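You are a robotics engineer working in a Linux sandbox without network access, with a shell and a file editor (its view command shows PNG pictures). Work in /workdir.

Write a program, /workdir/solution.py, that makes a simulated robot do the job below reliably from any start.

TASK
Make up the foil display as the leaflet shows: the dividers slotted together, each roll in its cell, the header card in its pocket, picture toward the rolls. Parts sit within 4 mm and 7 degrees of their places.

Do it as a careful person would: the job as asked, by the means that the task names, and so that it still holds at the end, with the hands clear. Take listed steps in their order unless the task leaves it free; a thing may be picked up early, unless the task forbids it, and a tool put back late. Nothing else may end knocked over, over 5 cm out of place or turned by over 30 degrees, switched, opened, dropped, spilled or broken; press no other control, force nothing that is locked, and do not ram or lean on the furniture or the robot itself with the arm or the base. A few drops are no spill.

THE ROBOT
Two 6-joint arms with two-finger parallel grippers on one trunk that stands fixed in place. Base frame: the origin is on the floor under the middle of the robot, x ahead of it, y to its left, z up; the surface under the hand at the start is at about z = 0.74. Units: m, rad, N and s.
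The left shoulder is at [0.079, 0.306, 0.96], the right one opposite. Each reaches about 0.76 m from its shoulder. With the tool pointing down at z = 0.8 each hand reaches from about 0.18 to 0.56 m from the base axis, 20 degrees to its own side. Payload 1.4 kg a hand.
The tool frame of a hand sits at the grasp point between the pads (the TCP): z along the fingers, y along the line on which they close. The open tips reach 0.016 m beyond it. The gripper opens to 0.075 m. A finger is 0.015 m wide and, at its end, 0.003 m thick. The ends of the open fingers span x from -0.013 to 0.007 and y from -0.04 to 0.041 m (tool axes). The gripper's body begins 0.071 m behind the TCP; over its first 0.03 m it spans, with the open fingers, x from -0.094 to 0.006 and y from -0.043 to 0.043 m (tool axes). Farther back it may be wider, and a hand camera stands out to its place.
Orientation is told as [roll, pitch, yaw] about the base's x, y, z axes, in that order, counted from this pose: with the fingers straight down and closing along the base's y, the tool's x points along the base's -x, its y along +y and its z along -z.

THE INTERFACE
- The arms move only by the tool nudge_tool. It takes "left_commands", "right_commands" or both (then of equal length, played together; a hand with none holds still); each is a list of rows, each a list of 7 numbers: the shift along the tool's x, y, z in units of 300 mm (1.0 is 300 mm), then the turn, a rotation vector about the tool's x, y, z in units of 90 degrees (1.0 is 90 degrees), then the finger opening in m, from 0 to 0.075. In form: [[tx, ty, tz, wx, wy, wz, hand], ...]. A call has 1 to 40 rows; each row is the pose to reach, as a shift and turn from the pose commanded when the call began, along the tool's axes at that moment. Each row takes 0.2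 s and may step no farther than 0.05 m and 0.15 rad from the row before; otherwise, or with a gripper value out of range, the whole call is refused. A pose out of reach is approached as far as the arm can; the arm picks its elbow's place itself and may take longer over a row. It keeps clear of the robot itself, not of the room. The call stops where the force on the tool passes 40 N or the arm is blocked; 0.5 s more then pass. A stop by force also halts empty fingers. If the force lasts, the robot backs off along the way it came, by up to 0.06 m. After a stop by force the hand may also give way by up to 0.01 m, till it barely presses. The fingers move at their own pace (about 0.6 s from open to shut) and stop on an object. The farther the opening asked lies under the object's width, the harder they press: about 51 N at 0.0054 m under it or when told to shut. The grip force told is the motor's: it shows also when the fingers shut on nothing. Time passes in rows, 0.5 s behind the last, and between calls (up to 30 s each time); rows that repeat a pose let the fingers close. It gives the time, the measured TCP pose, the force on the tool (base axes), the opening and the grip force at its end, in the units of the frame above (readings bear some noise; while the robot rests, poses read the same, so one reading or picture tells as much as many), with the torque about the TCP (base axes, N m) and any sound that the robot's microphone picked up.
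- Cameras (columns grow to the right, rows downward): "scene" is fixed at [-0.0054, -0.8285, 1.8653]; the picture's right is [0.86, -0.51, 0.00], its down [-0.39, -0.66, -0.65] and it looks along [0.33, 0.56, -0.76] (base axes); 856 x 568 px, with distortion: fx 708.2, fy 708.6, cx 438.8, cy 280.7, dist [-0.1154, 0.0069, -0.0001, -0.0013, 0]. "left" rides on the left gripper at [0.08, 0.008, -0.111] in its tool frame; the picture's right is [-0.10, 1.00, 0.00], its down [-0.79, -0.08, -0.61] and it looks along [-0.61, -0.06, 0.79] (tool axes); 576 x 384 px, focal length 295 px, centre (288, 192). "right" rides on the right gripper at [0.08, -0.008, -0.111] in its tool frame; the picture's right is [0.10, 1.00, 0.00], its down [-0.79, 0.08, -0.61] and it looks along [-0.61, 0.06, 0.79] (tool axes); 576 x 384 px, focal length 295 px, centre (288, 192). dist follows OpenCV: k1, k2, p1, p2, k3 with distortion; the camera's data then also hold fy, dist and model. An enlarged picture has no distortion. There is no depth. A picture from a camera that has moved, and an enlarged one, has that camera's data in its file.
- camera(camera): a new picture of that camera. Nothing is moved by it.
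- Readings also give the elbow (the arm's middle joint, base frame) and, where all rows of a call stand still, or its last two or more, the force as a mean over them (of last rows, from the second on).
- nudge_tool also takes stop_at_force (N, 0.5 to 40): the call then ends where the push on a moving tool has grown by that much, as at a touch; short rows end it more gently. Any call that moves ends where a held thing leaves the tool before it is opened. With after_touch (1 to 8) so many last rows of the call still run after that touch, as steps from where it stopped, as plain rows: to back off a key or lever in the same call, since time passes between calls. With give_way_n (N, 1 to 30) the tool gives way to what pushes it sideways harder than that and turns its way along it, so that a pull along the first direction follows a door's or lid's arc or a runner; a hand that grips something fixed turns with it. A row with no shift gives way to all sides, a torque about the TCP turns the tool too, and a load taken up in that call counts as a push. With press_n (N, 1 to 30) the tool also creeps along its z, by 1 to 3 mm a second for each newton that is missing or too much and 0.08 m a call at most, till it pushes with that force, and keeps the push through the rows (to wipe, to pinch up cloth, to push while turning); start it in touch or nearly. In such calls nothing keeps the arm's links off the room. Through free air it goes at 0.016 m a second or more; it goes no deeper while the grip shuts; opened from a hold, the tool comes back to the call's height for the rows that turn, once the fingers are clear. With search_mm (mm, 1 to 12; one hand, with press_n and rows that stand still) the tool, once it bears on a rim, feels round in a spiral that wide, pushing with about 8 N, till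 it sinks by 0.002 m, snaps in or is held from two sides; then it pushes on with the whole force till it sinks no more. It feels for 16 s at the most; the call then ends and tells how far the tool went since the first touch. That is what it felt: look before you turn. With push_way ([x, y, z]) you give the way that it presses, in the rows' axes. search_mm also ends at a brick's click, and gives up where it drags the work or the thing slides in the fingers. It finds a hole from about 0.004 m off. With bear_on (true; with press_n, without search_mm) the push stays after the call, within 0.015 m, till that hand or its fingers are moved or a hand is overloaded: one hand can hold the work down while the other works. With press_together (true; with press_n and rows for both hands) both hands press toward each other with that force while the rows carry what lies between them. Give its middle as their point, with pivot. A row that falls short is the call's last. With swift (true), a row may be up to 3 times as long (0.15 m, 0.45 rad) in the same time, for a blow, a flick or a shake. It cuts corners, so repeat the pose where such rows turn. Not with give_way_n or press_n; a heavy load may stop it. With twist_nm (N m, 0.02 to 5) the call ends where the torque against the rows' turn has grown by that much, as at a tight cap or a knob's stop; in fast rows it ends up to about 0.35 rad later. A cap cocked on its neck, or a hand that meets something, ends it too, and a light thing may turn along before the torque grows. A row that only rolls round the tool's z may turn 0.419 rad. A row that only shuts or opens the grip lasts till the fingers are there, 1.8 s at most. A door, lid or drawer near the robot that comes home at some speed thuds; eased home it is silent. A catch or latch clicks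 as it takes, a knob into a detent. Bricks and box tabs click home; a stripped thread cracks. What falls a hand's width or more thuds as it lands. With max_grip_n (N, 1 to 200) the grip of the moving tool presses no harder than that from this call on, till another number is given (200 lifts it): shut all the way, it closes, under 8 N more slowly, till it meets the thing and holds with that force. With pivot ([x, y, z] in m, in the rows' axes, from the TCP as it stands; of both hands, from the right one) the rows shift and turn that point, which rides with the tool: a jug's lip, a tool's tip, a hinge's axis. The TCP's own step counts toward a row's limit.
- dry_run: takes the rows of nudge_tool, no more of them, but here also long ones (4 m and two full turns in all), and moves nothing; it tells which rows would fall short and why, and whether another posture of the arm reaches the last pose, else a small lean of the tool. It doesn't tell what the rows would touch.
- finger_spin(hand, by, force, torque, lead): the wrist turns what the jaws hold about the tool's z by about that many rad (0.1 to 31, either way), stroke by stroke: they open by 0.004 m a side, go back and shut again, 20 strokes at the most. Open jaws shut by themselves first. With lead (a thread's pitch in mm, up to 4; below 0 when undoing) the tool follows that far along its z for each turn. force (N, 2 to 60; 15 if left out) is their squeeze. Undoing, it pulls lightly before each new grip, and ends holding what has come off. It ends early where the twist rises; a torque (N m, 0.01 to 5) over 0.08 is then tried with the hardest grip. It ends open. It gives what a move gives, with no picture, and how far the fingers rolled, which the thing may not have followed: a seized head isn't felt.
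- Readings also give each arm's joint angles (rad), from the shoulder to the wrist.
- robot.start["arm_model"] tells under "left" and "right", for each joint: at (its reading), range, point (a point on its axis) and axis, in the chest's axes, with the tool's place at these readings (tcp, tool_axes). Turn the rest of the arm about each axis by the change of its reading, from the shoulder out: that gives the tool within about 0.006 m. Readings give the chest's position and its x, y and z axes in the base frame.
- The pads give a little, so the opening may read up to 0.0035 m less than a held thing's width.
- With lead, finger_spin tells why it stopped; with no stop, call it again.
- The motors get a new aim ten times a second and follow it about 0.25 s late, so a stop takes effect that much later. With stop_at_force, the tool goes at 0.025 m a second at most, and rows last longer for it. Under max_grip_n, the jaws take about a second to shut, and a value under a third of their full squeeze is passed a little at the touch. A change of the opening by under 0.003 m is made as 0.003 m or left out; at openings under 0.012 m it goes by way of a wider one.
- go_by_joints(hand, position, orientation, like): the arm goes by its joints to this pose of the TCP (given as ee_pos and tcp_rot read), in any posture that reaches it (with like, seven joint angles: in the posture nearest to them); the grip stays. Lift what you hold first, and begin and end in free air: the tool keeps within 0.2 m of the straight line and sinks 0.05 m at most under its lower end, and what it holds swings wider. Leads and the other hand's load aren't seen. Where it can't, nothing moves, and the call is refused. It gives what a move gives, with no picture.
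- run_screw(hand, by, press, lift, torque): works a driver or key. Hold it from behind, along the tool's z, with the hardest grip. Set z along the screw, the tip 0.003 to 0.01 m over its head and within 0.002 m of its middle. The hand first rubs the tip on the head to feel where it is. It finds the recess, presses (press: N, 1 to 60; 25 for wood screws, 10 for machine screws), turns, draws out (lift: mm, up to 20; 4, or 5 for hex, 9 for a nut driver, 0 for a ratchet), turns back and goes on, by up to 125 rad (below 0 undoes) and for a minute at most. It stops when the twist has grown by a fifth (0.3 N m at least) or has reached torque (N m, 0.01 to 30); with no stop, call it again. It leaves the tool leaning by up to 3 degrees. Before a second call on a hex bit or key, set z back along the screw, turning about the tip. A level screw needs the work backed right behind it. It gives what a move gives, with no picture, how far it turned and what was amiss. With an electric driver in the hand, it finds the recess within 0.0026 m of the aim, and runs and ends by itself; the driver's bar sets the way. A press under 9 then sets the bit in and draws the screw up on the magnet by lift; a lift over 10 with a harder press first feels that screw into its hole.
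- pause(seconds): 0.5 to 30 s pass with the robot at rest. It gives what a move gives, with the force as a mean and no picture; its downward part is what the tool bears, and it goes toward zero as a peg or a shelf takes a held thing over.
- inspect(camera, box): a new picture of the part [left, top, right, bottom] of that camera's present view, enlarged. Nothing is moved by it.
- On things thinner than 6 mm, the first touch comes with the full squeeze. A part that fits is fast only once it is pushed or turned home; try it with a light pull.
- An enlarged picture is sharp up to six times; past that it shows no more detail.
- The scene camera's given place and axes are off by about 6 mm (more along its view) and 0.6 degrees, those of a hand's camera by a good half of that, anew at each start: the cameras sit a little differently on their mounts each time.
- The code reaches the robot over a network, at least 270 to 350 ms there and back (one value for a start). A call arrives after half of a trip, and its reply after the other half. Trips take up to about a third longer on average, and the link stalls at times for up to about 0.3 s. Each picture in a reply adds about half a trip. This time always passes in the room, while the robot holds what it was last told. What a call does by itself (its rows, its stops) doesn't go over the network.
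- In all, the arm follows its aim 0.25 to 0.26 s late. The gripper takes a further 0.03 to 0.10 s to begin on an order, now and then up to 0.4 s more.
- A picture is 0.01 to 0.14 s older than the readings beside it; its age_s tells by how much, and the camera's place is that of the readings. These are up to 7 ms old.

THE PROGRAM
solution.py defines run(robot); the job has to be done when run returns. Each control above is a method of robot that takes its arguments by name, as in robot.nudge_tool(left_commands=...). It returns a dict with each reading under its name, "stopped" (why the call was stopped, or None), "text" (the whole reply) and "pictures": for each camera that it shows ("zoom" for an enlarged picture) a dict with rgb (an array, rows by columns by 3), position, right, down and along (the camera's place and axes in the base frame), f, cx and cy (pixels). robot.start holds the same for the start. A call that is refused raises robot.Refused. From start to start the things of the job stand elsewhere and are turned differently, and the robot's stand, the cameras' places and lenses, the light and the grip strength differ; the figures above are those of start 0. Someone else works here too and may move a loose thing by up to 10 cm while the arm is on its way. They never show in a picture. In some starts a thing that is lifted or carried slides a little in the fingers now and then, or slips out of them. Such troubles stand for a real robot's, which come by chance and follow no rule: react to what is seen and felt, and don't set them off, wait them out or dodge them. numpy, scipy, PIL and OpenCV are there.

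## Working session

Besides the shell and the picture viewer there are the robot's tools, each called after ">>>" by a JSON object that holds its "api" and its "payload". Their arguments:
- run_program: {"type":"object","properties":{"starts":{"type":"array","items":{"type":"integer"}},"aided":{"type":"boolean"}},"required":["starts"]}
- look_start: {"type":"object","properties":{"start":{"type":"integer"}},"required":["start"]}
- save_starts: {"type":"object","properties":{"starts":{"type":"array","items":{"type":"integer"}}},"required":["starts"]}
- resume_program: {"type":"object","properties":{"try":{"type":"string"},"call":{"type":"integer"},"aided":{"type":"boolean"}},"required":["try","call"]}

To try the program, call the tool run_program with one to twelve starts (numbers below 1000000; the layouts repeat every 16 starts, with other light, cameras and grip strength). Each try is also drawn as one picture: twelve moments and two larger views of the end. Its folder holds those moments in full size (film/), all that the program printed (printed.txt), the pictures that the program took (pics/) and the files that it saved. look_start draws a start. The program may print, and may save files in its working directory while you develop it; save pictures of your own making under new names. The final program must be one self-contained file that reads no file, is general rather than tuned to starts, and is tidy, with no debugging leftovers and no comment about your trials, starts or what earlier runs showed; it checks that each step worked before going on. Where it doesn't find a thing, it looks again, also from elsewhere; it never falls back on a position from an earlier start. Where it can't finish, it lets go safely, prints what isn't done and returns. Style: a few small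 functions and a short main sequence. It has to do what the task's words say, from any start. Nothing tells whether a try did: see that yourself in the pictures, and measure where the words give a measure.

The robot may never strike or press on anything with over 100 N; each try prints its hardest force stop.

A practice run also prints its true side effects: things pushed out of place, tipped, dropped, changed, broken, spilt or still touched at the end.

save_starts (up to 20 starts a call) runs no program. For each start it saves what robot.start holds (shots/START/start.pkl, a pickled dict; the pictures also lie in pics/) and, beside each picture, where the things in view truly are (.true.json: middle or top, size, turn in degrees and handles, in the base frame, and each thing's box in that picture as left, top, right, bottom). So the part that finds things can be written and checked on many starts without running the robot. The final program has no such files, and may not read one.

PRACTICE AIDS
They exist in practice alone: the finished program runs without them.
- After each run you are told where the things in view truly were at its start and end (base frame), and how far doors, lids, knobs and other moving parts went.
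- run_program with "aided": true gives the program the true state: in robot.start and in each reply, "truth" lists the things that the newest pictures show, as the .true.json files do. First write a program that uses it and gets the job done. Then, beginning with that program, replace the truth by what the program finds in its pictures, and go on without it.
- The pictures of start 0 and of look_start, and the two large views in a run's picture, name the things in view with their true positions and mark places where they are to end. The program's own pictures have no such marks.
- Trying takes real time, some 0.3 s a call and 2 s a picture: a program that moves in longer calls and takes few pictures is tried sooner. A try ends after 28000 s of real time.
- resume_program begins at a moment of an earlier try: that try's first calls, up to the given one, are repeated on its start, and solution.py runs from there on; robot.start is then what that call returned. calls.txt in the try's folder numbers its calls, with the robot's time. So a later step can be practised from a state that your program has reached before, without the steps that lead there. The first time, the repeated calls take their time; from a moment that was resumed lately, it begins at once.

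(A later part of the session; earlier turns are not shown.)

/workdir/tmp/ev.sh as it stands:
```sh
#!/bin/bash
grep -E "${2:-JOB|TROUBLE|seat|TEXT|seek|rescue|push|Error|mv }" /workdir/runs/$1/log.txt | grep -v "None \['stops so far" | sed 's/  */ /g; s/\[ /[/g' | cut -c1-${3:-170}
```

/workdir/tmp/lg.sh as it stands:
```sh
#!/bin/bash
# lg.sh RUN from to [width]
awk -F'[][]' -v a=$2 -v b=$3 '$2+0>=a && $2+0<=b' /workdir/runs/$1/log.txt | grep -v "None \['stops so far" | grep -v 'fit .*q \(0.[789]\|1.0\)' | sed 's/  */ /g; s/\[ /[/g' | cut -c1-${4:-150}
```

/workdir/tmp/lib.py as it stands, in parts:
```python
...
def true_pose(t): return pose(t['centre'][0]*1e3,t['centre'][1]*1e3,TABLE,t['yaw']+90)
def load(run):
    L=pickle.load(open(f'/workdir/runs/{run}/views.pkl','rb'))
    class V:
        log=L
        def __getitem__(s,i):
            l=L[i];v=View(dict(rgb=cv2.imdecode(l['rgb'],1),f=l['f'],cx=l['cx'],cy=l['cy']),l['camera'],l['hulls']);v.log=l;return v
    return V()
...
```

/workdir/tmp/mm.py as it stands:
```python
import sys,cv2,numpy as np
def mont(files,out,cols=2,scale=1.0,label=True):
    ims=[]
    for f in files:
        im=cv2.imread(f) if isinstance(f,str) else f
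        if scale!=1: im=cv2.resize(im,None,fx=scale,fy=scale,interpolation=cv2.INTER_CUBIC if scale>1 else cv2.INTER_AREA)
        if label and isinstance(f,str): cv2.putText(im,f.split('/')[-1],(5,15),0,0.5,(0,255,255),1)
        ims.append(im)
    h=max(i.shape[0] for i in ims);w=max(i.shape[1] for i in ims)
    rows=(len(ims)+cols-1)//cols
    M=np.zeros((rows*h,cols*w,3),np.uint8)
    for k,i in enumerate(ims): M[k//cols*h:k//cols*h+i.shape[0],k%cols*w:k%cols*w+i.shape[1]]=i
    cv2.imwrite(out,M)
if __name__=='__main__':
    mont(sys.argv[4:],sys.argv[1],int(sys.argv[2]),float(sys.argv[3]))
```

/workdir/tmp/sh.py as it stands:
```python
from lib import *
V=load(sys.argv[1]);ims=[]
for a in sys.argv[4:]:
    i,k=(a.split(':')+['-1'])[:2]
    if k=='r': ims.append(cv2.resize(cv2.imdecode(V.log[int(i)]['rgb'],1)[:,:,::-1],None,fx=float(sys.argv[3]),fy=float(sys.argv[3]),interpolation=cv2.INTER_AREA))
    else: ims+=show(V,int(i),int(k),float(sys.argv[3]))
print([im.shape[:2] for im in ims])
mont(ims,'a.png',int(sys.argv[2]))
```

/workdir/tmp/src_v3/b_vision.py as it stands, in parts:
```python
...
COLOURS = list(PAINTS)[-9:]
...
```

>>> {"api": "run_program", "payload": {"starts": [21,24,25,27,28,30], "aided": true}}

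```text
start 21: the program ran to its end; ended at 1918 s after 822 calls; force stops 0; side effects: none; picture: runs/038_start21/film.png
truly, at the start (base frame, m): display box middle [0.532, 0.051, 0.762], turned -79.0 degrees; slotted divider middle [0.438, 0.202, 0.766], turned -64.0 degrees; slotted divider middle [0.478, 0.222, 0.766], turned -64.0 degrees; slotted divider middle [0.519, 0.242, 0.766], turned -64.0 degrees; slotted divider middle [0.559, 0.262, 0.766], turned -64.0 degrees; header card middle [0.597, 0.28, 0.821], turned -64.0 degrees; gold foil roll middle [0.5, -0.304, 0.772], turned -88.0 degrees; silver foil roll middle [0.543, -0.071, 0.772], turned -71.0 degrees; orange foil roll middle [0.607, -0.217, 0.772], turned -70.0 degrees; red foil roll middle [0.406, -0.304, 0.772], turned -91.0 degrees; pink foil roll middle [0.474, -0.093, 0.772], turned -119.0 degrees; purple foil roll middle [0.414, -0.174, 0.772], turned -64.0 degrees; blue foil roll middle [0.329, -0.123, 0.772], turned -94.0 degrees; green foil roll middle [0.594, -0.363, 0.772], turned -114.0 degrees; black foil roll middle [0.612, -0.072, 0.772], turned -62.0 degrees; slotted rest middle [0.519, 0.242, 0.749], turned -64.0 degrees
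truly, at the end (base frame, m): display box middle [0.524, 0.049, 0.762], turned -79.0 degrees; slotted divider middle [0.54, 0.053, 0.764], turned -79.0 degrees; slotted divider middle [0.498, 0.045, 0.764], turned -79.0 degrees; slotted divider middle [0.523, 0.028, 0.764], turned 10.0 degrees; slotted divider middle [0.515, 0.07, 0.764], turned 11.0 degrees; header card middle [0.587, 0.061, 0.819], turned -79.0 degrees; gold foil roll middle [0.551, 0.1, 0.776], turned -37.0 degrees; silver foil roll middle [0.559, 0.057, 0.776], turned -40.0 degrees; orange foil roll middle [0.568, 0.013, 0.776], turned -24.0 degrees; red foil roll middle [0.511, 0.091, 0.776], turned -29.0 degrees; pink foil roll middle [0.519, 0.049, 0.776], turned -89.0 degrees; purple foil roll middle [0.527, 0.007, 0.776], turned -24.0 degrees; blue foil roll middle [0.469, 0.083, 0.776], turned 44.0 degrees; green foil roll middle [0.477, 0.043, 0.776], turned -167.0 degrees; black foil roll middle [0.484, 0.001, 0.776], turned -26.0 degrees; slotted rest middle [0.508, 0.235, 0.749], turned -65.0 degrees
Trying again: something slipped from the right hand.
Trying again: something slipped from the right hand.
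Trying again: the right hand is held up.
The display is made up.

start 24: the program ran to its end; ended at 1438 s after 622 calls; force stops 0; side effects: none; picture: runs/038_start24/film.png
truly, at the start (base frame, m): display box middle [0.451, -0.009, 0.762], turned -104.0 degrees; slotted divider middle [0.281, 0.243, 0.766], turned -93.0 degrees; slotted divider middle [0.326, 0.24, 0.766], turned -93.0 degrees; slotted divider middle [0.371, 0.238, 0.766], turned -93.0 degrees; slotted divider middle [0.416, 0.235, 0.766], turned -93.0 degrees; header card middle [0.458, 0.232, 0.821], turned -93.0 degrees; gold foil roll middle [0.461, -0.341, 0.772], turned -80.0 degrees; silver foil roll middle [0.371, -0.135, 0.772], turned -93.0 degrees; orange foil roll middle [0.541, -0.222, 0.772], turned -111.0 degrees; red foil roll middle [0.34, -0.306, 0.772], turned -107.0 degrees; pink foil roll middle [0.548, -0.145, 0.772], turned -95.0 degrees; purple foil roll middle [0.473, -0.278, 0.772], turned -90.0 degrees; blue foil roll middle [0.296, -0.196, 0.772], turned -102.0 degrees; green foil roll middle [0.539, -0.323, 0.772], turned -118.0 degrees; black foil roll middle [0.426, -0.164, 0.772], turned -85.0 degrees; slotted rest middle [0.371, 0.238, 0.749], turned -93.0 degrees
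truly, at the end (base frame, m): display box middle [0.422, 0.014, 0.762], turned -89.0 degrees; slotted divider middle [0.439, 0.014, 0.764], turned -89.0 degrees; slotted divider middle [0.396, 0.014, 0.764], turned -89.0 degrees; slotted divider middle [0.418, -0.007, 0.764], turned 0.0 degrees; slotted divider middle [0.418, 0.036, 0.764], turned 0.0 degrees; header card middle [0.488, 0.014, 0.819], turned -89.0 degrees; gold foil roll middle [0.46, 0.059, 0.776], turned -29.0 degrees; silver foil roll middle [0.462, 0.014, 0.776], turned -53.0 degrees; orange foil roll middle [0.461, -0.028, 0.776], turned -71.0 degrees; red foil roll middle [0.418, 0.058, 0.776], turned -59.0 degrees; pink foil roll middle [0.417, 0.015, 0.776], turned -63.0 degrees; purple foil roll middle [0.419, -0.029, 0.776], turned -47.0 degrees; blue foil roll middle [0.375, 0.056, 0.776], turned -78.0 degrees; green foil roll middle [0.377, 0.015, 0.776], turned -70.0 degrees; black foil roll middle [0.377, -0.027, 0.776], turned -62.0 degrees; slotted rest middle [0.375, 0.237, 0.749], turned -93.0 degrees
The display is made up.

start 25: the program ran to its end; ended at 340 s after 166 calls; force stops 0; side effects: none; picture: runs/038_start25/film.png
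truly, at the start (base frame, m): display box middle [0.447, -0.025, 0.762], turned -125.0 degrees; slotted divider middle [0.313, 0.302, 0.766], turned -116.0 degrees; slotted divider middle [0.353, 0.282, 0.766], turned -116.0 degrees; slotted divider middle [0.394, 0.263, 0.766], turned -116.0 degrees; slotted divider middle [0.434, 0.243, 0.766], turned -116.0 degrees; header card middle [0.473, 0.225, 0.821], turned -116.0 degrees; gold foil roll middle [0.488, -0.353, 0.772], turned -76.0 degrees; silver foil roll middle [0.391, -0.158, 0.772], turned -93.0 degrees; orange foil roll middle [0.566, -0.25, 0.772], turned -76.0 degrees; red foil roll middle [0.285, -0.312, 0.772], turned -67.0 degrees; pink foil roll middle [0.583, -0.05, 0.772], turned -118.0 degrees; purple foil roll middle [0.578, -0.163, 0.772], turned -68.0 degrees; blue foil roll middle [0.299, -0.222, 0.772], turned -98.0 degrees; green foil roll middle [0.662, -0.225, 0.772], turned -64.0 degrees; black foil roll middle [0.461, -0.181, 0.772], turned -118.0 degrees; small letter t block middle [0.37, 0.54, 0.752], turned -98.0 degrees
truly, at the end (base frame, m): display box middle [0.443, -0.033, 0.762], turned -122.0 degrees; slotted divider middle [0.457, -0.042, 0.764], turned 57.0 degrees; slotted divider middle [0.407, 0.249, 0.766], turned -115.0 degrees; slotted divider middle [0.447, 0.23, 0.766], turned -115.0 degrees; header card middle [0.492, 0.209, 0.821], turned -115.0 degrees; gold foil roll middle [0.488, -0.353, 0.772], turned -76.0 degrees; silver foil roll middle [0.391, -0.158, 0.772], turned -93.0 degrees; orange foil roll middle [0.566, -0.25, 0.772], turned -76.0 degrees; red foil roll middle [0.285, -0.312, 0.772], turned -67.0 degrees; pink foil roll middle [0.583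, -0.05, 0.772], turned -118.0 degrees; purple foil roll middle [0.578, -0.163, 0.772], turned -68.0 degrees; blue foil roll middle [0.299, -0.222, 0.772], turned -98.0 degrees; green foil roll middle [0.662, -0.225, 0.772], turned -64.0 degrees; black foil roll middle [0.461, -0.181, 0.772], turned -118.0 degrees; slotted rest middle [0.407, 0.249, 0.749], turned -115.0 degrees; small letter t block middle [0.37, 0.54, 0.752], turned -98.0 degrees
Trying again: the left hand is held up.
Trying again: the left hand is held up.
Trying again: the left hand is held up.
Trying again: the left hand is held up.
Trying again: the left hand is held up.
Trying again: the left hand is held up.
Stopped: the divider 2 could not be put in.
Not put in: divider 2, divider 3, divider 4, gold roll, silver roll, orange roll, red roll, pink roll, purple roll, blue roll, green roll, black roll, header card.

start 27: the program ran to its end; ended at 1489 s after 694 calls; force stops 0; side effects: none; picture: runs/038_start27/film.png
truly, at the start (base frame, m): display box middle [0.51, 0.069, 0.762], turned -102.0 degrees; slotted divider middle [0.412, 0.279, 0.766], turned -63.0 degrees; slotted divider middle [0.452, 0.299, 0.766], turned -63.0 degrees; slotted divider middle [0.492, 0.32, 0.766], turned -63.0 degrees; slotted divider middle [0.532, 0.34, 0.766], turned -63.0 degrees; header card middle [0.57, 0.36, 0.821], turned -63.0 degrees; gold foil roll middle [0.476, -0.269, 0.772], turned -88.0 degrees; silver foil roll middle [0.385, -0.12, 0.772], turned -70.0 degrees; orange foil roll middle [0.624, -0.081, 0.772], turned -70.0 degrees; red foil roll middle [0.373, -0.275, 0.772], turned -86.0 degrees; pink foil roll middle [0.636, 0.002, 0.772], turned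 -96.0 degrees; purple foil roll middle [0.532, -0.147, 0.772], turned -79.0 degrees; blue foil roll middle [0.29, -0.122, 0.772], turned -96.0 degrees; green foil roll middle [0.626, -0.21, 0.772], turned -55.0 degrees; black foil roll middle [0.472, -0.141, 0.772], turned -85.0 degrees; slotted rest middle [0.492, 0.32, 0.749], turned -63.0 degrees
truly, at the end (base frame, m): display box middle [0.5, 0.052, 0.762], turned -102.0 degrees; slotted divider middle [0.517, 0.049, 0.764], turned -102.0 degrees; slotted divider middle [0.475, 0.057, 0.764], turned -102.0 degrees; slotted divider middle [0.492, 0.032, 0.764], turned -10.0 degrees; slotted divider middle [0.501, 0.074, 0.764], turned -10.0 degrees; header card middle [0.561, 0.039, 0.819], turned -102.0 degrees; gold foil roll middle [0.547, 0.088, 0.776], turned -57.0 degrees; silver foil roll middle [0.538, 0.043, 0.776], turned -66.0 degrees; orange foil roll middle [0.53, 0.001, 0.776], turned -53.0 degrees; red foil roll middle [0.505, 0.095, 0.776], turned -57.0 degrees; pink foil roll middle [0.496, 0.055, 0.776], turned -90.0 degrees; purple foil roll middle [0.487, 0.012, 0.776], turned -71.0 degrees; blue foil roll middle [0.465, 0.1, 0.776], turned -100.0 degrees; green foil roll middle [0.455, 0.058, 0.776], turned -31.0 degrees; black foil roll middle [0.448, 0.019, 0.776], turned -78.0 degrees; slotted rest middle [0.485, 0.312, 0.749], turned -64.0 degrees
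Trying again: the box is not where it was.
Trying again: the box is not where it was.
Trying again: the purple roll does not go in.
The display is made up.

start 28: the program ran to its end; ended at 1823 s after 805 calls; force stops 0; side effects: display pink on the floor; picture: runs/038_start28/film.png
truly, at the start (base frame, m): display box middle [0.474, 0.005, 0.762], turned -90.0 degrees; slotted divider middle [0.438, 0.303, 0.766], turned -76.0 degrees; slotted divider middle [0.482, 0.314, 0.766], turned -76.0 degrees; slotted divider middle [0.526, 0.325, 0.766], turned -76.0 degrees; slotted divider middle [0.569, 0.336, 0.766], turned -76.0 degrees; header card middle [0.61, 0.347, 0.821], turned -76.0 degrees; gold foil roll middle [0.447, -0.254, 0.772], turned -103.0 degrees; silver foil roll middle [0.356, -0.113, 0.772], turned -78.0 degrees; orange foil roll middle [0.539, -0.198, 0.772], turned -80.0 degrees; red foil roll middle [0.32, -0.263, 0.772], turned -80.0 degrees; pink foil roll middle [0.628, 0.019, 0.772], turned -102.0 degrees; purple foil roll middle [0.458, -0.189, 0.772], turned -108.0 degrees; blue foil roll middle [0.369, -0.177, 0.772], turned -98.0 degrees; green foil roll middle [0.629, -0.219, 0.772], turned -126.0 degrees; black foil roll middle [0.504, -0.113, 0.772], turned -61.0 degrees; slotted rest middle [0.526, 0.325, 0.749], turned -76.0 degrees
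truly, at the end (base frame, m): display box middle [0.514, 0.077, 0.762], turned -90.0 degrees; slotted divider middle [0.531, 0.078, 0.764], turned -90.0 degrees; slotted divider middle [0.488, 0.077, 0.764], turned -90.0 degrees; slotted divider middle [0.509, 0.056, 0.764], turned 1.0 degrees; slotted divider middle [0.509, 0.099, 0.764], turned 2.0 degrees; header card middle [0.597, 0.332, 0.821], turned -78.0 degrees; gold foil roll middle [0.553, 0.12, 0.776], turned -83.0 degrees; silver foil roll middle [0.551, 0.08, 0.776], turned -61.0 degrees; orange foil roll middle [0.553, 0.032, 0.776], turned -45.0 degrees; red foil roll middle [0.508, 0.118, 0.776], turned -40.0 degrees; pink foil roll middle [-0.45, -0.626, 0.018], turned -57.0 degrees; purple foil roll middle [0.458, -0.189, 0.772], turned -108.0 degrees; blue foil roll middle [0.369, -0.177, 0.772], turned -98.0 degrees; green foil roll middle [0.629, -0.219, 0.772], turned -126.0 degrees; black foil roll middle [0.504, -0.113, 0.772], turned -61.0 degrees; slotted rest middle [0.513, 0.315, 0.749], turned -78.0 degrees
Trying again: the box and the rest cannot be brought within reach.
Trying again: the box is not where it was.
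Trying again: the box is not where it was.
Trying again: something slipped from the right hand.
Trying again: the pink roll is not to be seen.
Trying again: the pink roll is not to be seen.
Trying again: the pink roll is not to be seen.
Trying again: the pink roll is not to be seen.
Stopped: the pink roll could not be put in.
Not put in: pink roll, purple roll, blue roll, green roll, black roll, header card.

start 30: the program ran to its end; ended at 1086 s after 497 calls; force stops 0; side effects: none; picture: runs/038_start30/film.png
truly, at the start (base frame, m): display box middle [0.578, 0.012, 0.762], turned -117.0 degrees; slotted divider middle [0.418, 0.285, 0.766], turned -119.0 degrees; slotted divider middle [0.458, 0.263, 0.766], turned -119.0 degrees; slotted divider middle [0.497, 0.241, 0.766], turned -119.0 degrees; slotted divider middle [0.536, 0.22, 0.766], turned -119.0 degrees; header card middle [0.574, 0.199, 0.821], turned -119.0 degrees; gold foil roll middle [0.532, -0.343, 0.772], turned -117.0 degrees; silver foil roll middle [0.367, -0.155, 0.772], turned -114.0 degrees; orange foil roll middle [0.705, -0.119, 0.772], turned -86.0 degrees; red foil roll middle [0.365, -0.244, 0.772], turned -95.0 degrees; pink foil roll middle [0.645, -0.141, 0.772], turned -74.0 degrees; purple foil roll middle [0.609, -0.244, 0.772], turned -91.0 degrees; blue foil roll middle [0.47, -0.252, 0.772], turned -62.0 degrees; green foil roll middle [0.672, -0.286, 0.772], turned -96.0 degrees; black foil roll middle [0.518, -0.175, 0.772], turned -105.0 degrees; slotted rest middle [0.497, 0.241, 0.749], turned -119.0 degrees
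truly, at the end (base frame, m): display box middle [0.571, -0.002, 0.762], turned -116.0 degrees; slotted divider middle [0.586, -0.009, 0.764], turned 64.0 degrees; slotted divider middle [0.548, 0.011, 0.764], turned 64.0 degrees; slotted divider middle [0.557, -0.018, 0.764], turned 152.0 degrees; slotted divider middle [0.577, 0.02, 0.764], turned -27.0 degrees; header card middle [0.582, 0.197, 0.821], turned -116.0 degrees; gold foil roll middle [0.625, 0.02, 0.776], turned -94.0 degrees; silver foil roll middle [0.605, -0.02, 0.776], turned -116.0 degrees; orange foil roll middle [0.705, -0.119, 0.772], turned -86.0 degrees; red foil roll middle [0.365, -0.244, 0.772], turned -95.0 degrees; pink foil roll middle [0.645, -0.141, 0.772], turned -74.0 degrees; purple foil roll middle [0.609, -0.244, 0.772], turned -91.0 degrees; blue foil roll middle [0.47, -0.252, 0.772], turned -62.0 degrees; green foil roll middle [0.672, -0.286, 0.772], turned -96.0 degrees; black foil roll middle [0.518, -0.175, 0.772], turned -105.0 degrees; slotted rest middle [0.497, 0.239, 0.749], turned -116.0 degrees
Trying again: the orange roll is not where it was.
Trying again: the orange roll is not where it was.
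Trying again: the orange roll lies out of reach.
Trying again: the orange roll is not where it was.
Trying again: the orange roll is not where it was.
Trying again: the orange roll is not where it was.
Stopped: the orange roll could not be put in.
Not put in: orange roll, red roll, pink roll, purple roll, blue roll, green roll, black roll, header card.
```

```bash
cd /workdir; echo == 25; tmp/lg.sh 038_start25 92 130 210 | head -24; echo == 30; tmp/ev.sh 038_start30 "JOB orange|TROUBLE|seek|fit orange|TEXT" 170 | tail -32
```

```text
== 25
[93] lead divider 1 39 [-0. -1.4 0.1 -0.2 0. -0.1] grip [-0.2 -0.3 -6.8 -1. -1. -0. ] F 1.2
[96] lead divider 1 39 [-0. -0.4 -0. -0.3 0.2 0. ] grip [-0.1 -0.3 -6.9 -1.1 -0.9 0.1] F 1.1
[99] lead divider 1 22 [1.4 0.7 -0.8 0.3 -0.4 -0. ] grip [-0.1 -0.4 -6.7 -1.1 -1. -0.1] F 0.4
[102] lead divider 1 10 [0.6 -0.6 0.8 0.1 0.1 -0.1] grip [-0. -0.5 -6.6 -1. -1.1 -0.2] F 1.3
[105] lead divider 1 -1 [0.3 -0.5 1.5 0.2 0.5 0.3] grip [-0.2 -0.6 -6.4 -0.7 -0.8 0.3] F 4.1
[109] seat divider 1 0.87 [0.3 -0.2 0.2 0.5 0. 0. ]
[109] JOB divider 2
[110] TEXT None ['left hand out of reach, approached as far as the arm can: row 1 (row 1: the arm would meet the other arm; short by 0.007 m and 0.0 rad)']
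[110] mv l 42 to [345.3 285.1 838.2] miss [41.1 -266.3 -8.1] dj [33.3 27.5 -38. 7.5 -35.7 -133.6] span 282 F [-0.3 -0.7 -1.4] w 21.8 j [6.8 9.2 127.2 35.9 108.5 71.8]
[111] TEXT None ['left hand out of reach, approached as far as the arm can: row 1 (row 1: the arm would meet the other arm; short by 0.009 m and 0.105 rad)']
[111] mv l 33 to [345.3 285.1 838.2] miss [41.1 -266.3 -7.9] dj [33.3 27.5 -38. 7.6 -35.7 -133.6] span 282 F [0.3 -0.7 -1.1] w 21.8 j [6.8 9.2 127.2 35.9 108.5 71.8]
[112] TEXT None ['left hand out of reach, approached as far as the arm can: row 1 (row 1: the arm would meet the other arm; short by 0.009 m and 0.105 rad)']
[112] mv l 33 to [345.3 285.1 838.2] miss [41.3 -266.3 -7.8] dj [33.4 27.4 -37.9 7.4 -35.6 -133.6] span 282 F [0.7 0.4 -1.7] w 21.8 j [6.8 9.2 127.2 35.9 108.5 71.8]
[112] TROUBLE the left hand is held up
[114] TEXT None ['left hand out of reach, approached as far as the arm can: row 1 (row 1: the arm would meet the other arm; short by 0.007 m and 0.0 rad)']
[114] mv l 6 to [386.6 18.8 865.4] miss [0.3 -0.2 -34.9] dj [-0. 2.7 4. -6.7 -0. -0. ] span 418 F [0.8 -0.5 -1.1] w 21.8 j [40.1 34.1 85.1 50.1 72.9 -61.8]
[115] TEXT None ['left hand out of reach, approached as far as the arm can: row 1 (row 1: the arm would meet the other arm; short by 0.027 m and 0.0 rad)']
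[115] mv l 26 to [270. 320. 990.] miss [116.9 -301.4 -159.4] dj [45. 54.3 -26.8 -21.9 -15. -58.6] span 323 F [0.6 -0.2 -0.8] w 21.8 j [-4.9 -17.5 115.9 65.4 87.9 -3.2]
[116] TEXT None ['left hand out of reach, approached as far as the arm can: row 1 (row 1: the arm would meet the other arm; short by 0.021 m and 0.105 rad)']
[116] mv l 22 to [270. 320. 990.] miss [117. -301.5 -159.3] dj [45. 54.3 -26.8 -21.9 -15. -58.6] span 323 F [1.1 -0.7 -0.5] w 21.8 j [-4.9 -17.5 115.9 65.4 87.9 -3.2]
[117] TEXT None ['left hand out of reach, approached as far as the arm can: row 1 (row 1: the arm would meet the other arm; short by 0.02 m and 0.105 rad)']
[117] mv l 22 to [270. 320. 990.] miss [117. -301.5 -159.2] dj [45. 54.3 -26.9 -21.8 -15. -58.6] span 323 F [0.9 0. -0.9] w 21.8 j [-4.9 -17.5 115.9 65.4 87.9 -3.2]
[117] TROUBLE the left hand is held up
[119] TEXT None ['left hand out of reach, approached as far as the arm can: row 1 (row 1: the arm would meet the other arm; short by 0.007 m and 0.0 rad)']
== 30
[292] JOB orange roll
[295] fit orange roll [124] q 0.22 moved [1.3 1. 2.3 -0.1 -0. -0. ] 0.4s
[295] TROUBLE the orange roll is not where it was
[307] fit orange roll [126, 127] q 0.23 moved [-0.1 0.2 -4.9 -0.6 -0.4 0. ] 0.7s
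[325] fit orange roll [135] q 0.26 moved [-1.1 0.2 3. -0.2 -0.2 0. ] 0.3s
[325] TROUBLE the orange roll is not where it was
[337] fit orange roll [137, 138] q 0.25 moved [-0.1 0.2 -5.1 -0.5 -0.1 0. ] 0.7s
[358] fit orange roll [147, 148] q 0.61 moved [3. 0.1 -1.9 5.5 -0.5 -0.6] 0.4s
[358] fit orange roll [147, 148] q 0.63 moved [2.2 -0.9 -1.8 2.3 -0.8 0. ] 0.4s
[358] fit orange roll [147, 148] q 0.62 moved [-0.6 1.2 -2.5 -4. 0.8 -0.2] 0.4s
[358] fit orange roll [147, 148] q 0.63 moved [3.3 -0.7 -1.9 9.5 -2.8 0. ] 0.4s
[358] seek orange roll [737.2 -80.5 765. ] 0.63 [714.5 -89.1 780.5] [0. -0. -10.] [('orange fo', array([705., -119., 772.]), -86.0, 0)]
[358] TROUBLE the orange roll lies out of reach
[370] fit orange roll [150, 151] q 0.24 moved [-0.1 0.2 -4.9 -0.6 -0.3 -0. ] 0.7s
[388] fit orange roll [159] q 0.23 moved [-2.7 -0. -0.3 -0.2 -0.2 0. ] 0.3s
[388] TROUBLE the orange roll is not where it was
[400] fit orange roll [161, 162] q 0.25 moved [-0.1 0.3 -4.6 -0.6 -0.4 -0. ] 0.7s
[421] fit orange roll [171, 172] q 0.84 moved [2. 0.5 -0.7 0.6 3.3 1.5] 0.1s
[421] fit orange roll [171, 172] q 0.86 moved [1.7 2. -1.7 1. 5.5 2.1] 0.1s
[421] fit orange roll [171, 172] q 0.84 moved [1.7 -0.5 -1.6 2. 5.5 1.5] 0.1s
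[421] fit orange roll [171, 172] q 0.86 moved [0.1 1.7 -0.9 -4.3 3.9 1.9] 0.1s
[421] seek orange roll [739.9 -82.7 765. ] 0.86 [719.1 -81.8 773.1] [0.1 -0.1 -10. ] [('orange fo', array([705., -119., 772.]), -86.0, 0)]
[424] fit orange roll [173] q 0.28 moved [-2.9 -6.5 -0.3 -0.3 -0.2 -0. ] 0.3s
[424] TROUBLE the orange roll is not where it was
[436] fit orange roll [175, 176] q 0.27 moved [-0.2 0.2 -5.7 -0.4 -0.1 -0. ] 0.6s
[454] fit orange roll [184] q 0.22 moved [-2.6 -0. -0.3 -0.1 -0.2 -0. ] 0.3s
[454] TROUBLE the orange roll is not where it was
```

```bash
cd /workdir && echo == 28; tmp/ev.sh 038_start28 "JOB|TROUBLE|seek|TEXT|grasped (box|pink)|STUCK" 150 | head -40; echo == 27; tmp/ev.sh 038_start27 "TROUBLE|seek|TEXT|STUCK|fit box.*q 0.[0-4]" 150 | head -20;  echo == 21; tmp/ev.sh 038_start21 "TROUBLE|seek|TEXT|STUCK|rescue|mv " 190 | head -30
```

```text
== 28
[46] JOB divider 1
[111] TROUBLE the box and the rest cannot be brought within reach
[177] TROUBLE the box is not where it was
[207] grasped box w 3.8 [-0.1 0.4 0.2 -0.2 -0. 0. ]
[246] JOB divider 2
[275] JOB divider 3
[307] JOB divider 4
[337] JOB gold roll
[363] JOB silver roll
[407] JOB orange roll
[432] STUCK [4.3 2.3 9. ]
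[464] JOB red roll
[508] JOB pink roll
[514] grasped pink roll w 35.0 [1. -0.1 0.3 0.5 0.3 0.2]
[537] TEXT stopped in row 17 (right hand): the arm was blocked; the commanded pose is now the measured one ['stopped in row 17 (right hand): the arm w
[538] TROUBLE the box is not where it was
[539] TEXT stopped in row 14 (right hand): the held thing left the tool; the commanded pose is now the measured one ['heard: thud, thud, thud', 'stopp
[539] TROUBLE something slipped from the right hand
[572] seek pink roll [748.5 -114.4 765. ] 0.29 [725.5 -118.3 791.5] [4.2 5.9 -6.8] [('pink foil', array([-450., -626., 18.]), -57.0, 90)]
[577] seek pink roll [749.8 104.4 765. ] 0.33 [714.9 89.6 785.9] [-5.1 0.2 -8.6] [('pink foil', array([-450., -626., 18.]), -57.0, 90)]
[597] TROUBLE the pink roll is not to be seen
[631] seek pink roll [711.7 90.4 765. ] 0.40 [711.3 91.3 788.3] [-6.2 1.5 -7.7] [('pink foil', array([-450., -626., 18.]), -57.0, 90)]
[638] seek pink roll [748.2 -112.9 765. ] 0.35 [729.6 -114.6 788.2] [4.5 5.7 -6.9] [('pink foil', array([-450., -626., 18.]), -57.0, 90)]
[657] seek pink roll [379. 103.6 765. ] 0.42 [415. 108.8 773.1] [9.4 0.6 3.4] [('pink foil', array([-450., -626., 18.]), -57.0, 90)]
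[657] TROUBLE the pink roll is not to be seen
[691] seek pink roll [709.9 89.9 765. ] 0.44 [716.7 95. 784.7] [-6.2 1.7 -7.6] [('pink foil', array([-450., -626., 18.]), -57.0, 90)]
[698] seek pink roll [749. -112.4 765. ] 0.30 [729.7 -114.5 787.4] [5.2 5.4 -6.6] [('pink foil', array([-450., -626., 18.]), -57.0, 90)]
[717] seek pink roll [378.5 104.8 765. ] 0.33 [425.2 107.5 779.5] [7.5 -2.3 6.2] [('pink foil', array([-450., -626., 18.]), -57.0, 90)]
[717] TROUBLE the pink roll is not to be seen
[751] seek pink roll [710.3 92.1 765. ] 0.34 [719.8 92. 783.1] [-4.9 1.5 -8.6] [('pink foil', array([-450., -626., 18.]), -57.0, 90)]
[758] seek pink roll [749.4 -110. 765. ] 0.34 [722.5 -112.9 790.9] [2.9 7.3 -6.3] [('pink foil', array([-450., -626., 18.]), -57.0, 90)]
[773] TROUBLE the pink roll is not to be seen
== 27
[3] fit box [0] q 0.43 moved [-5. 10.6 13.4 -2.1 -2. -1.2] 0.4s
[20] fit box [8] q 0.46 moved [-5.3 -7.9 -17.6 0.8 0.8 0.5] 0.6s
[379] fit box [164] q 0.12 moved [1.6 -1.6 0.2 0. 0.2 0.4] 0.8s
[379] TROUBLE the box is not where it was
[392] TEXT None ['right hand out of reach, approached as far as the arm can: row 26 (row 26: joint 4 at its end (1 is at the shoulder); short by 0.003
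[393] fit box [168] q 0.28 moved [2.4 0. 0.9 -0. 0.1 0.1] 0.4s
[393] TROUBLE the box is not where it was
[400] fit box [169] q 0.46 moved [-0.6 3.3 -9.3 -0.1 1.9 -2.3] 1.6s
[413] TEXT None ['right hand out of reach, approached as far as the arm can: row 10 (row 10: joint 4 at its end (1 is at the shoulder); short by 0.003
[416] TEXT None ['right hand out of reach, approached as far as the arm can: row 4 (row 4: joint 4 at its end (1 is at the shoulder); short by 0.004 m
[419] TEXT None ['right hand out of reach, approached as far as the arm can: row 4 (row 4: joint 4 at its end (1 is at the shoulder); short by 0.003 m
[422] TEXT None ['right hand out of reach, approached as far as the arm can: row 5 (row 5: joint 4 at its end (1 is at the shoulder); short by 0.004 m
[425] TEXT None ['right hand out of reach, approached as far as the arm can: row 5 (row 5: joint 4 at its end (1 is at the shoulder); short by 0.004 m
[430] STUCK [7.5 1.4 9. ]
[431] TEXT None ['right hand out of reach, approached as far as the arm can: row 4 (row 4: joint 4 at its end (1 is at the shoulder); short by 0.006 m
[432] TEXT None ['right hand out of reach, approached as far as the arm can: row 4 (row 4: joint 4 at its end (1 is at the shoulder); short by 0.004 m
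[435] TEXT None ['right hand out of reach, approached as far as the arm can: row 4 (row 4: joint 4 at its end (1 is at the shoulder); short by 0.003 m
[438] TEXT None ['right hand out of reach, approached as far as the arm can: row 3 (row 3: joint 4 at its end (1 is at the shoulder); short by 0.003 m
[441] TEXT None ['right hand out of reach, approached as far as the arm can: row 3 (row 3: joint 4 at its end (1 is at the shoulder); short by 0.003 m
[444] TEXT None ['right hand out of reach, approached as far as the arm can: row 3 (row 3: joint 4 at its end (1 is at the shoulder); short by 0.003 m
== 21
[179] STUCK [0.2 3.4 10. ]
[192] STUCK [0.2 2.7 9.7]
[273] STUCK [5.9 0.9 11.1]
[472] TEXT stopped in row 6 (right hand): the held thing left the tool; the commanded pose is now the measured one ['heard: thud', 'stopped in row 6 (right hand): the held thing left the too
[472] TROUBLE something slipped from the right hand
[505] seek blue roll [391.8 -217.3 765. ] 0.80 [382.9 -234.1 756. ] [5.7 8.2 -0.2] [('blue foil', array([388., -226., 758.]), -34.0, 90)]
[505] rescue right 54 56.14836534178423 [386.5 -228.9 765. ] to [370. -250. 780.3]
[556] TEXT stopped in row 9 (right hand): the held thing left the tool; the commanded pose is now the measured one ['heard: thud', 'stopped in row 9 (right hand): the held thing left the too
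[556] TROUBLE something slipped from the right hand
[589] seek green roll [502.3 -200.6 765. ] 0.67 [495.3 -186.7 757.1] [4. -9.2 0.2] [('green foi', array([499., -177., 758.]), -154.0, 90)]
[589] rescue left 54 -41.306606391266186 [492.2 -178.9 764.2] to [370. -100. 782.7]
[598] TEXT None ['left hand out of reach, approached as far as the arm can: row 19 (row 19: the arm would meet the other arm; short by 0.004 m and 0.087 rad)']
[598] mv l 30 to [370. -100. 822.7] miss [23.4 -13.6 71.6] dj [-6. 2.7 -31.3 17.2 -17.7 12.2] span 490 F [-1.7 2.6 0.2] w 35.4 j [68.2 68.3 50.6 67.1 131.3 -80.6]
[604] TEXT None ['right hand out of reach, approached as far as the arm can: row 1 (row 1: the arm would meet the other arm; short by 0.01 m and 0.017 rad)']
[604] mv r 15 to [371.4 -98.8 858. ] miss [-95.5 -204.9 125.3] dj [-34.1 -35.2 5.8 34.3 -1.6 -4. ] span 340 F [0. -0.6 1. ] w 53.6 j [34.4 18.5 110.9 28.9 90.7 1. ]
[605] TEXT None ['right hand out of reach, approached as far as the arm can: row 1 (row 1: the arm would meet the other arm; short by 0.016 m and 0.035 rad)']
[605] mv r 13 to [371.4 -98.8 858. ] miss [-91.2 -194.7 119.7] dj [-31.4 -34.3 6.4 32.8 -1.3 -3. ] span 340 F [0.1 -1.3 1.1] w 53.6 j [34.4 18.5 110.9 28.9 90.7 1. ]
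[606] TEXT None ['right hand out of reach, approached as far as the arm can: row 1 (row 1: the arm would meet the other arm; short by 0.028 m and 0.052 rad)']
[606] mv r 13 to [371.4 -98.8 858. ] miss [-90.2 -194.4 119.1] dj [-31.3 -34.1 6.4 32.6 -1.2 -2.8] span 340 F [0.3 -0.2 1. ] w 53.6 j [34.4 18.5 110.9 28.9 90.7 1. ]
[606] TROUBLE the right hand is held up
[639] seek green roll [365.6 -106.1 765. ] 0.81 [378. -96.6 772.3] [-0. 0. -10.] [('green foi', array([380., -92., 772.]), 170.0, 0)]
[695] mv l 14 to [549. 255.2 951.5] miss [5.7 1.3 13.2] dj [0.2 2.6 -7.8 4.3 1.7 -0.1] span 499 F [-3.5 -0.7 -0.8] w 53.2 j [1.9 47.7 43.4 77.4 68.8 -59.7]
[699] mv l 15 to [546.4 256. 858.9] miss [3.8 3.1 13.5] dj [0.1 0.2 -3.6 3.3 1.7 -0.5] span 459 F [-0.1 0.3 1.4] w 53.2 j [1.2 45.8 68.3 54.2 66.8 -60.1]
[700] mv l 2 to [546.4 256. 858.9] miss [3.5 2.6 11.2] dj [0.1 0.1 -2.9 2.6 1.5 -0.4] span 459 F [-1.8 0. -0.1] w 2.4 j [1.2 45.8 68.3 54.2 66.8 -60.1]
[730] STUCK [2.7 2.3 5.8]
[747] STUCK [4.3 3.3 6.2]
[796] mv l 7 to [342.6 157. 775.4] miss [6.2 9.8 7.2] dj [-0.7 -0.8 -1.1 2.4 2. -1.5] span 289 F [-2.1 0.7 1.7] w 5.8 j [25.7 24.1 125.7 19.3 79.6 -37. ]
[797] mv l 7 to [341.3 154.5 755.2] miss [7. 9.5 8. ] dj [-0.9 -1.2 -0.8 2.1 1.6 -1.9] span 285 F [0.2 0.5 1.1] w 5.8 j [25.9 27.6 126.7 14.6 79.1 -36.3]
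[807] mv l 8 to [432.2 156. 785.9] miss [6.5 8.3 8.4] dj [-0.4 -1.2 -2.1 4.4 1.7 -2.3] span 292 F [0.9 1.1 0.9] w 50.2 j [9.4 29.4 124.7 -2.5 51.7 -44.4]
[808] mv l 7 to [430.9 154.5 765.8] miss [5.9 8.1 9.1] dj [-0.5 -1.5 -1.7 4.3 1.2 -2.6] span 288 F [-0.7 1.9 1.5] w 50.2 j [9.6 32.9 125.8 -7.8 51.9 -43.2]
```

```bash
cd /workdir/tmp && python3 sh.py 038_start30 3 0.9 124 171 173 125:r 128:r; ./lg.sh 038_start28 514 541 230
```

```text
[(346, 518), (346, 518), (346, 518), (346, 518), (346, 518), (346, 518)]
[514] grasped pink roll w 35.0 [1. -0.1 0.3 0.5 0.3 0.2]
[521] lead pink roll 58 [5.7 -8.6 7.5 -0. -1.7 0.5] grip [5.7 0.6 4.7 0.2 -1.9 0.1] F -0.1
[522] mv r 19 to [453.6 71.6 835.1] miss [9.8 6.3 16.8] dj [-0. -1.2 -0.4 -1.9 -0.2 -0.1] span 422 F [-2. -3.4 13. ] w 35.0 j [40.9 43.3 84. 15. 70.5 -20.9]
[524] lead pink roll 43 [17.2 -8.4 20.8 -1.6 -3.8 1.1] grip [5.1 0.6 4.8 0.5 -1.5 0. ] F 13.0
[525] mv r 23 to [440.4 60.9 816.1] miss [22.4 19. 32.3] dj [-0.1 -1.9 -0.6 -5.8 -1.1 -0.9] span 417 F [-3.8 -5.6 22.4] w 35.0 j [41.2 44. 85.7 16.4 71.5 -19.9]
[527] fit pink roll [197, 198] q 0.63 moved [-0.5 -0.1 -0.9 0. 2.6 0. ] 0.5s
[527] lead pink roll 43 [18.5 -8.3 20.5 -2.2 -2. 1. ] grip [2.5 0.4 5.1 0.4 1.8 -0. ] F 22.4
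[528] mv r 24 to [425.5 47.7 797.6] miss [33. 32.7 41.5] dj [-0. -1.9 -1.2 -9.3 -1.4 -1. ] span 405 F [-2.6 -5. 24.2] w 35.0 j [40.9 43.6 90.2 14.7 71. -18.7]
[530] lead pink roll 43 [20.7 -8.3 20.5 -2.1 -4. 0.4] grip [1.9 0.3 5.3 0.6 2.3 -0.1] F 24.2
[531] mv r 25 to [409.6 32. 782.3] miss [48. 47.8 53.6] dj [-0.1 -2.4 -1.3 -14.1 -2.3 -1.2] span 399 F [-3.7 -3.8 28.1] w 35.0 j [40.7 43.9 92.3 16.9 71.1 -18.6]
[533] lead pink roll 43 [20.9 -8.6 21.3 -3.2 -4.9 0.2] grip [2.9 0.3 5. -0.1 3. 0. ] F 28.1
[534] mv r 26 to [392.5 15.2 770.2] miss [64.6 63.1 63.1] dj [-0.1 -2.9 -1.7 -18.6 -2.9 -1.4] span 399 F [-0.9 -1.4 33.2] w 35.0 j [40.3 44.7 92.5 21.7 70.7 -18.7]
[536] fit pink roll [203, 204] q 0.69 moved [-0.7 0.1 0.5 0.6 0.8 -0.6] 0.4s
[536] lead pink roll 43 [19.5 -8.9 21.8 -4. -4.3 0.5] grip [3.2 -0.3 4.9 -1. 3.8 0.1] F 33.2
[537] TEXT stopped in row 17 (right hand): the arm was blocked; the commanded pose is now the measured one ['stopped in row 17 (right hand): the arm was blocked; the commanded pose is now the measured one']
[537] mv r 26 to [374.2 -0.1 759.5] miss [88.9 83.6 90. ] dj [0.2 -5. -2.7 -23.6 -3. -1.9] span 397 F [-0.9 -0.1 6.4] w 35.0 j [39.7 45.7 93. 25.8 69.4 -18.4]
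[538] fit box [205] q 0.22 moved [1.1 0.2 -0.4 -0.1 -0.4 0.1] 0.7s
[538] TROUBLE the box is not where it was
[539] TEXT stopped in row 14 (right hand): the held thing left the tool; the commanded pose is now the measured one ['heard: thud, thud, thud', 'stopped in row 14 (right hand): the held thing left the tool; the commanded pose is n
[539] TROUBLE something slipped from the right hand
```

View /workdir/tmp/a.png

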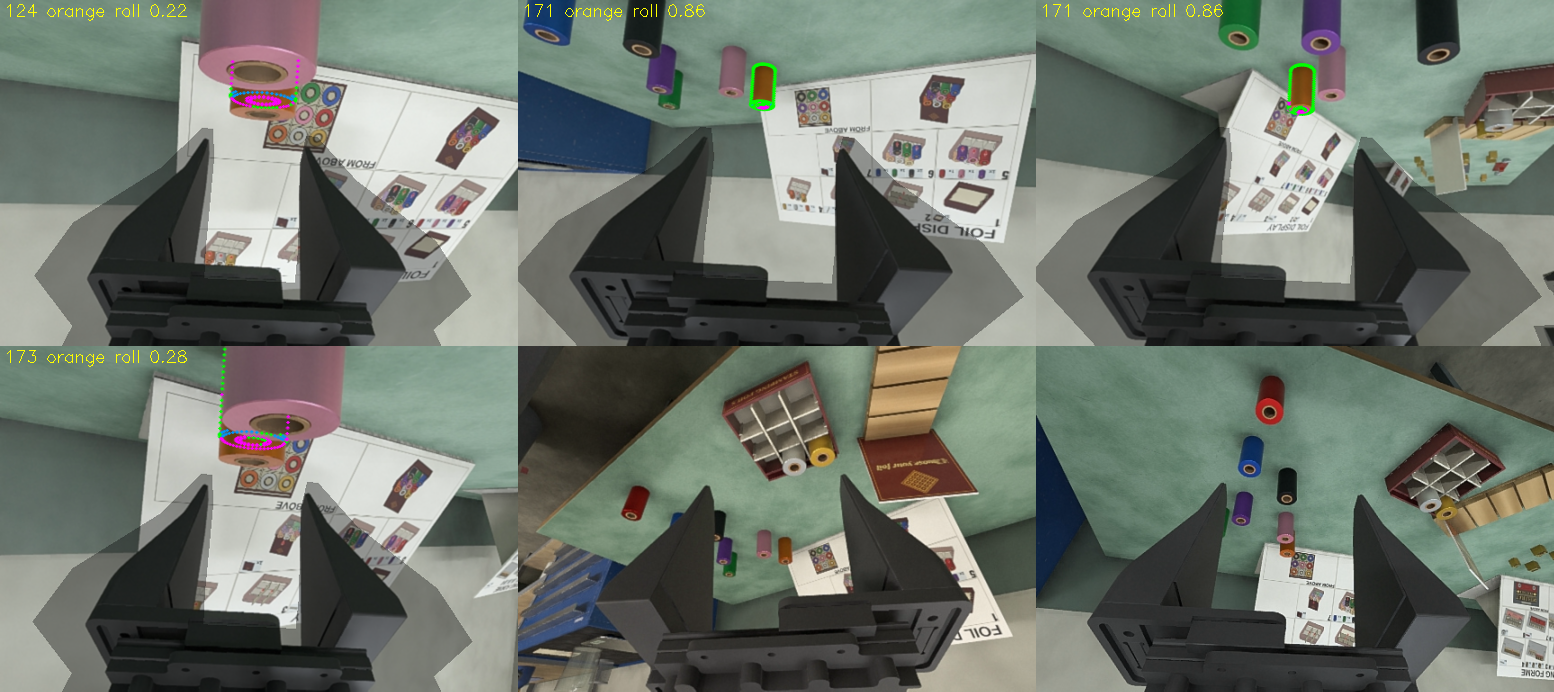

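```bash
cd /workdir/tmp && for r in 038_start30 038_start28 038_start27 038_start25 038_start24 038_start21; do grep -A2 "calib miss" ../runs/$r/log.txt | tail -3 | sed 's/  */ /g' | cut -c1-120; done; python3 - <<'E'
from lib import *
for run,call in (('038_start30',293),('038_start28',509),('038_start27',300),('038_start21',300)):
    S=pickle.load(open(f'/workdir/runs/{run}/states.pkl','rb'))[call];V=load(run);T={}
    for l in V.log:
        if l['call']<=call: T.update({t['name']:t for t in l['truth']})
    print(run,'box',(S['things']['box'][1][:3,3]-true_pose(T['display box'])[:3,3]).round(),[(c,(S['things'][c+' roll'][1][:2,3]-np.array(T[c+' foil roll']['centre'][:2])*1e3).round().tolist()) for c in COLOURS if S['things'][c+' roll'][0] is None])
E
python3 sh.py 038_start28 3 0.9 193:r 194:r 195:r 196:r 204:r 205:r
```

```text
[34] calib miss 3.6 n 14 0.4s box [585.8 47.6] -23.7
[34] right [ 3.9 -0.6 0.6 -5.8 0.2 -1.8] mount [-1.7 1.4 -0.3] [ 0.6 -0.5 0.7]
[34] left [-4. 0.2 0.3 3.7 0.2 -3.7] mount [-2.3 2.2 -6.3] [ 0.2 -0.2 -0.4]
[34] calib miss 2.1 n 14 0.3s box [479.7 -6.7] -1.3
[34] right [-1.2 0.1 0.2 1.2 1.7 -2.3] mount [ 2.6 -0.3 -7.9] [ 0. -0.4 -0.3]
[34] left [ 0.9 -0.1 -0. -2.5 -1. -3.1] mount [-2.9 -2.3 -1.2] [-0. 0.2 0.3]
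[34] calib miss 2.4 n 14 0.4s box [513.5 56.8] -14.0
[34] right [-2.4 0.5 0.4 2.8 -0.3 -0.6] mount [-3. 1. -7.4] [ 0.4 -0.3 -0.1]
[34] left [ 2.2 -0.4 0.1 -1.9 2.5 0.4] mount [1.4 1.1 1.9] [ 0.1 0.1 -0.1]
[34] calib miss 2.3 n 14 0.4s box [447.9 -21.7] -34.4
[34] right [ 0.7 -0.1 0.1 -0.3 1.1 -1.7] mount [ 1.1 0.4 -6.7] [ 0.4 -0.1 -0. ]
[34] left [-0.6 -0.1 0.5 0.9 0.7 -2. ] mount [-1.9 -2. 2.5] [0.3 0.4 0.4]
[34] calib miss 3.2 n 14 0.7s box [446.6 1.4] -12.4
[34] right [ 0.1 0.2 -0.2 0.7 -2.2 -0.2] mount [-6. -2.4 0.6] [0.3 0.2 0.4]
[34] left [-1.9 0.1 0.7 3.4 1.2 2.6] mount [-1. 1.5 -5.7] [ 0.3 -0.2 -0.2]
[34] calib miss 1.9 n 14 0.4s box [534.1 44.5] 9.9
[34] right [-1.5 -0.1 0.6 1.1 -0.7 -1. ] mount [-6.1 2.9 4.2] [ 0.3 -0. -0.1]
[34] left [ 0.3 -0.2 0.1 -0.5 -0.3 -1. ] mount [-2.7 -2.3 4.4] [0.2 0.1 0.1]
038_start30 box [ 3. 31.  3.] [('orange', [15.0, 35.0]), ('red', [23.0, 18.0]), ('pink', [17.0, 33.0]), ('purple', [23.0, 30.0]), ('blue', [10.0, 16.0]), ('green', [26.0, 34.0]), ('black', [10.0, 19.0])]
038_start28 box [ 9. -8.  5.] [('pink', [-2.0, -27.0]), ('purple', [0.0, -17.0]), ('blue', [1.0, -15.0]), ('green', [-1.0, -19.0]), ('black', [2.0, -17.0])]
038_start27 box [ 5. -8.  2.] [('pink', [0.0, -24.0]), ('purple', [-8.0, -17.0]), ('blue', [-4.0, -8.0]), ('green', [-10.0, -20.0]), ('black', [-6.0, -17.0])]
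038_start21 box [ 2. -1.  3.] [('silver', [-1.0, -8.0]), ('orange', [-5.0, -9.0]), ('red', [-6.0, -8.0]), ('pink', [-6.0, -13.0]), ('purple', [-2.0, -6.0]), ('blue', [-9.0, -9.0]), ('green', [-6.0, -11.0]), ('black', [0.0, -12.0])]
[(346, 518), (346, 518), (346, 518), (346, 518), (346, 518), (346, 518)]
```

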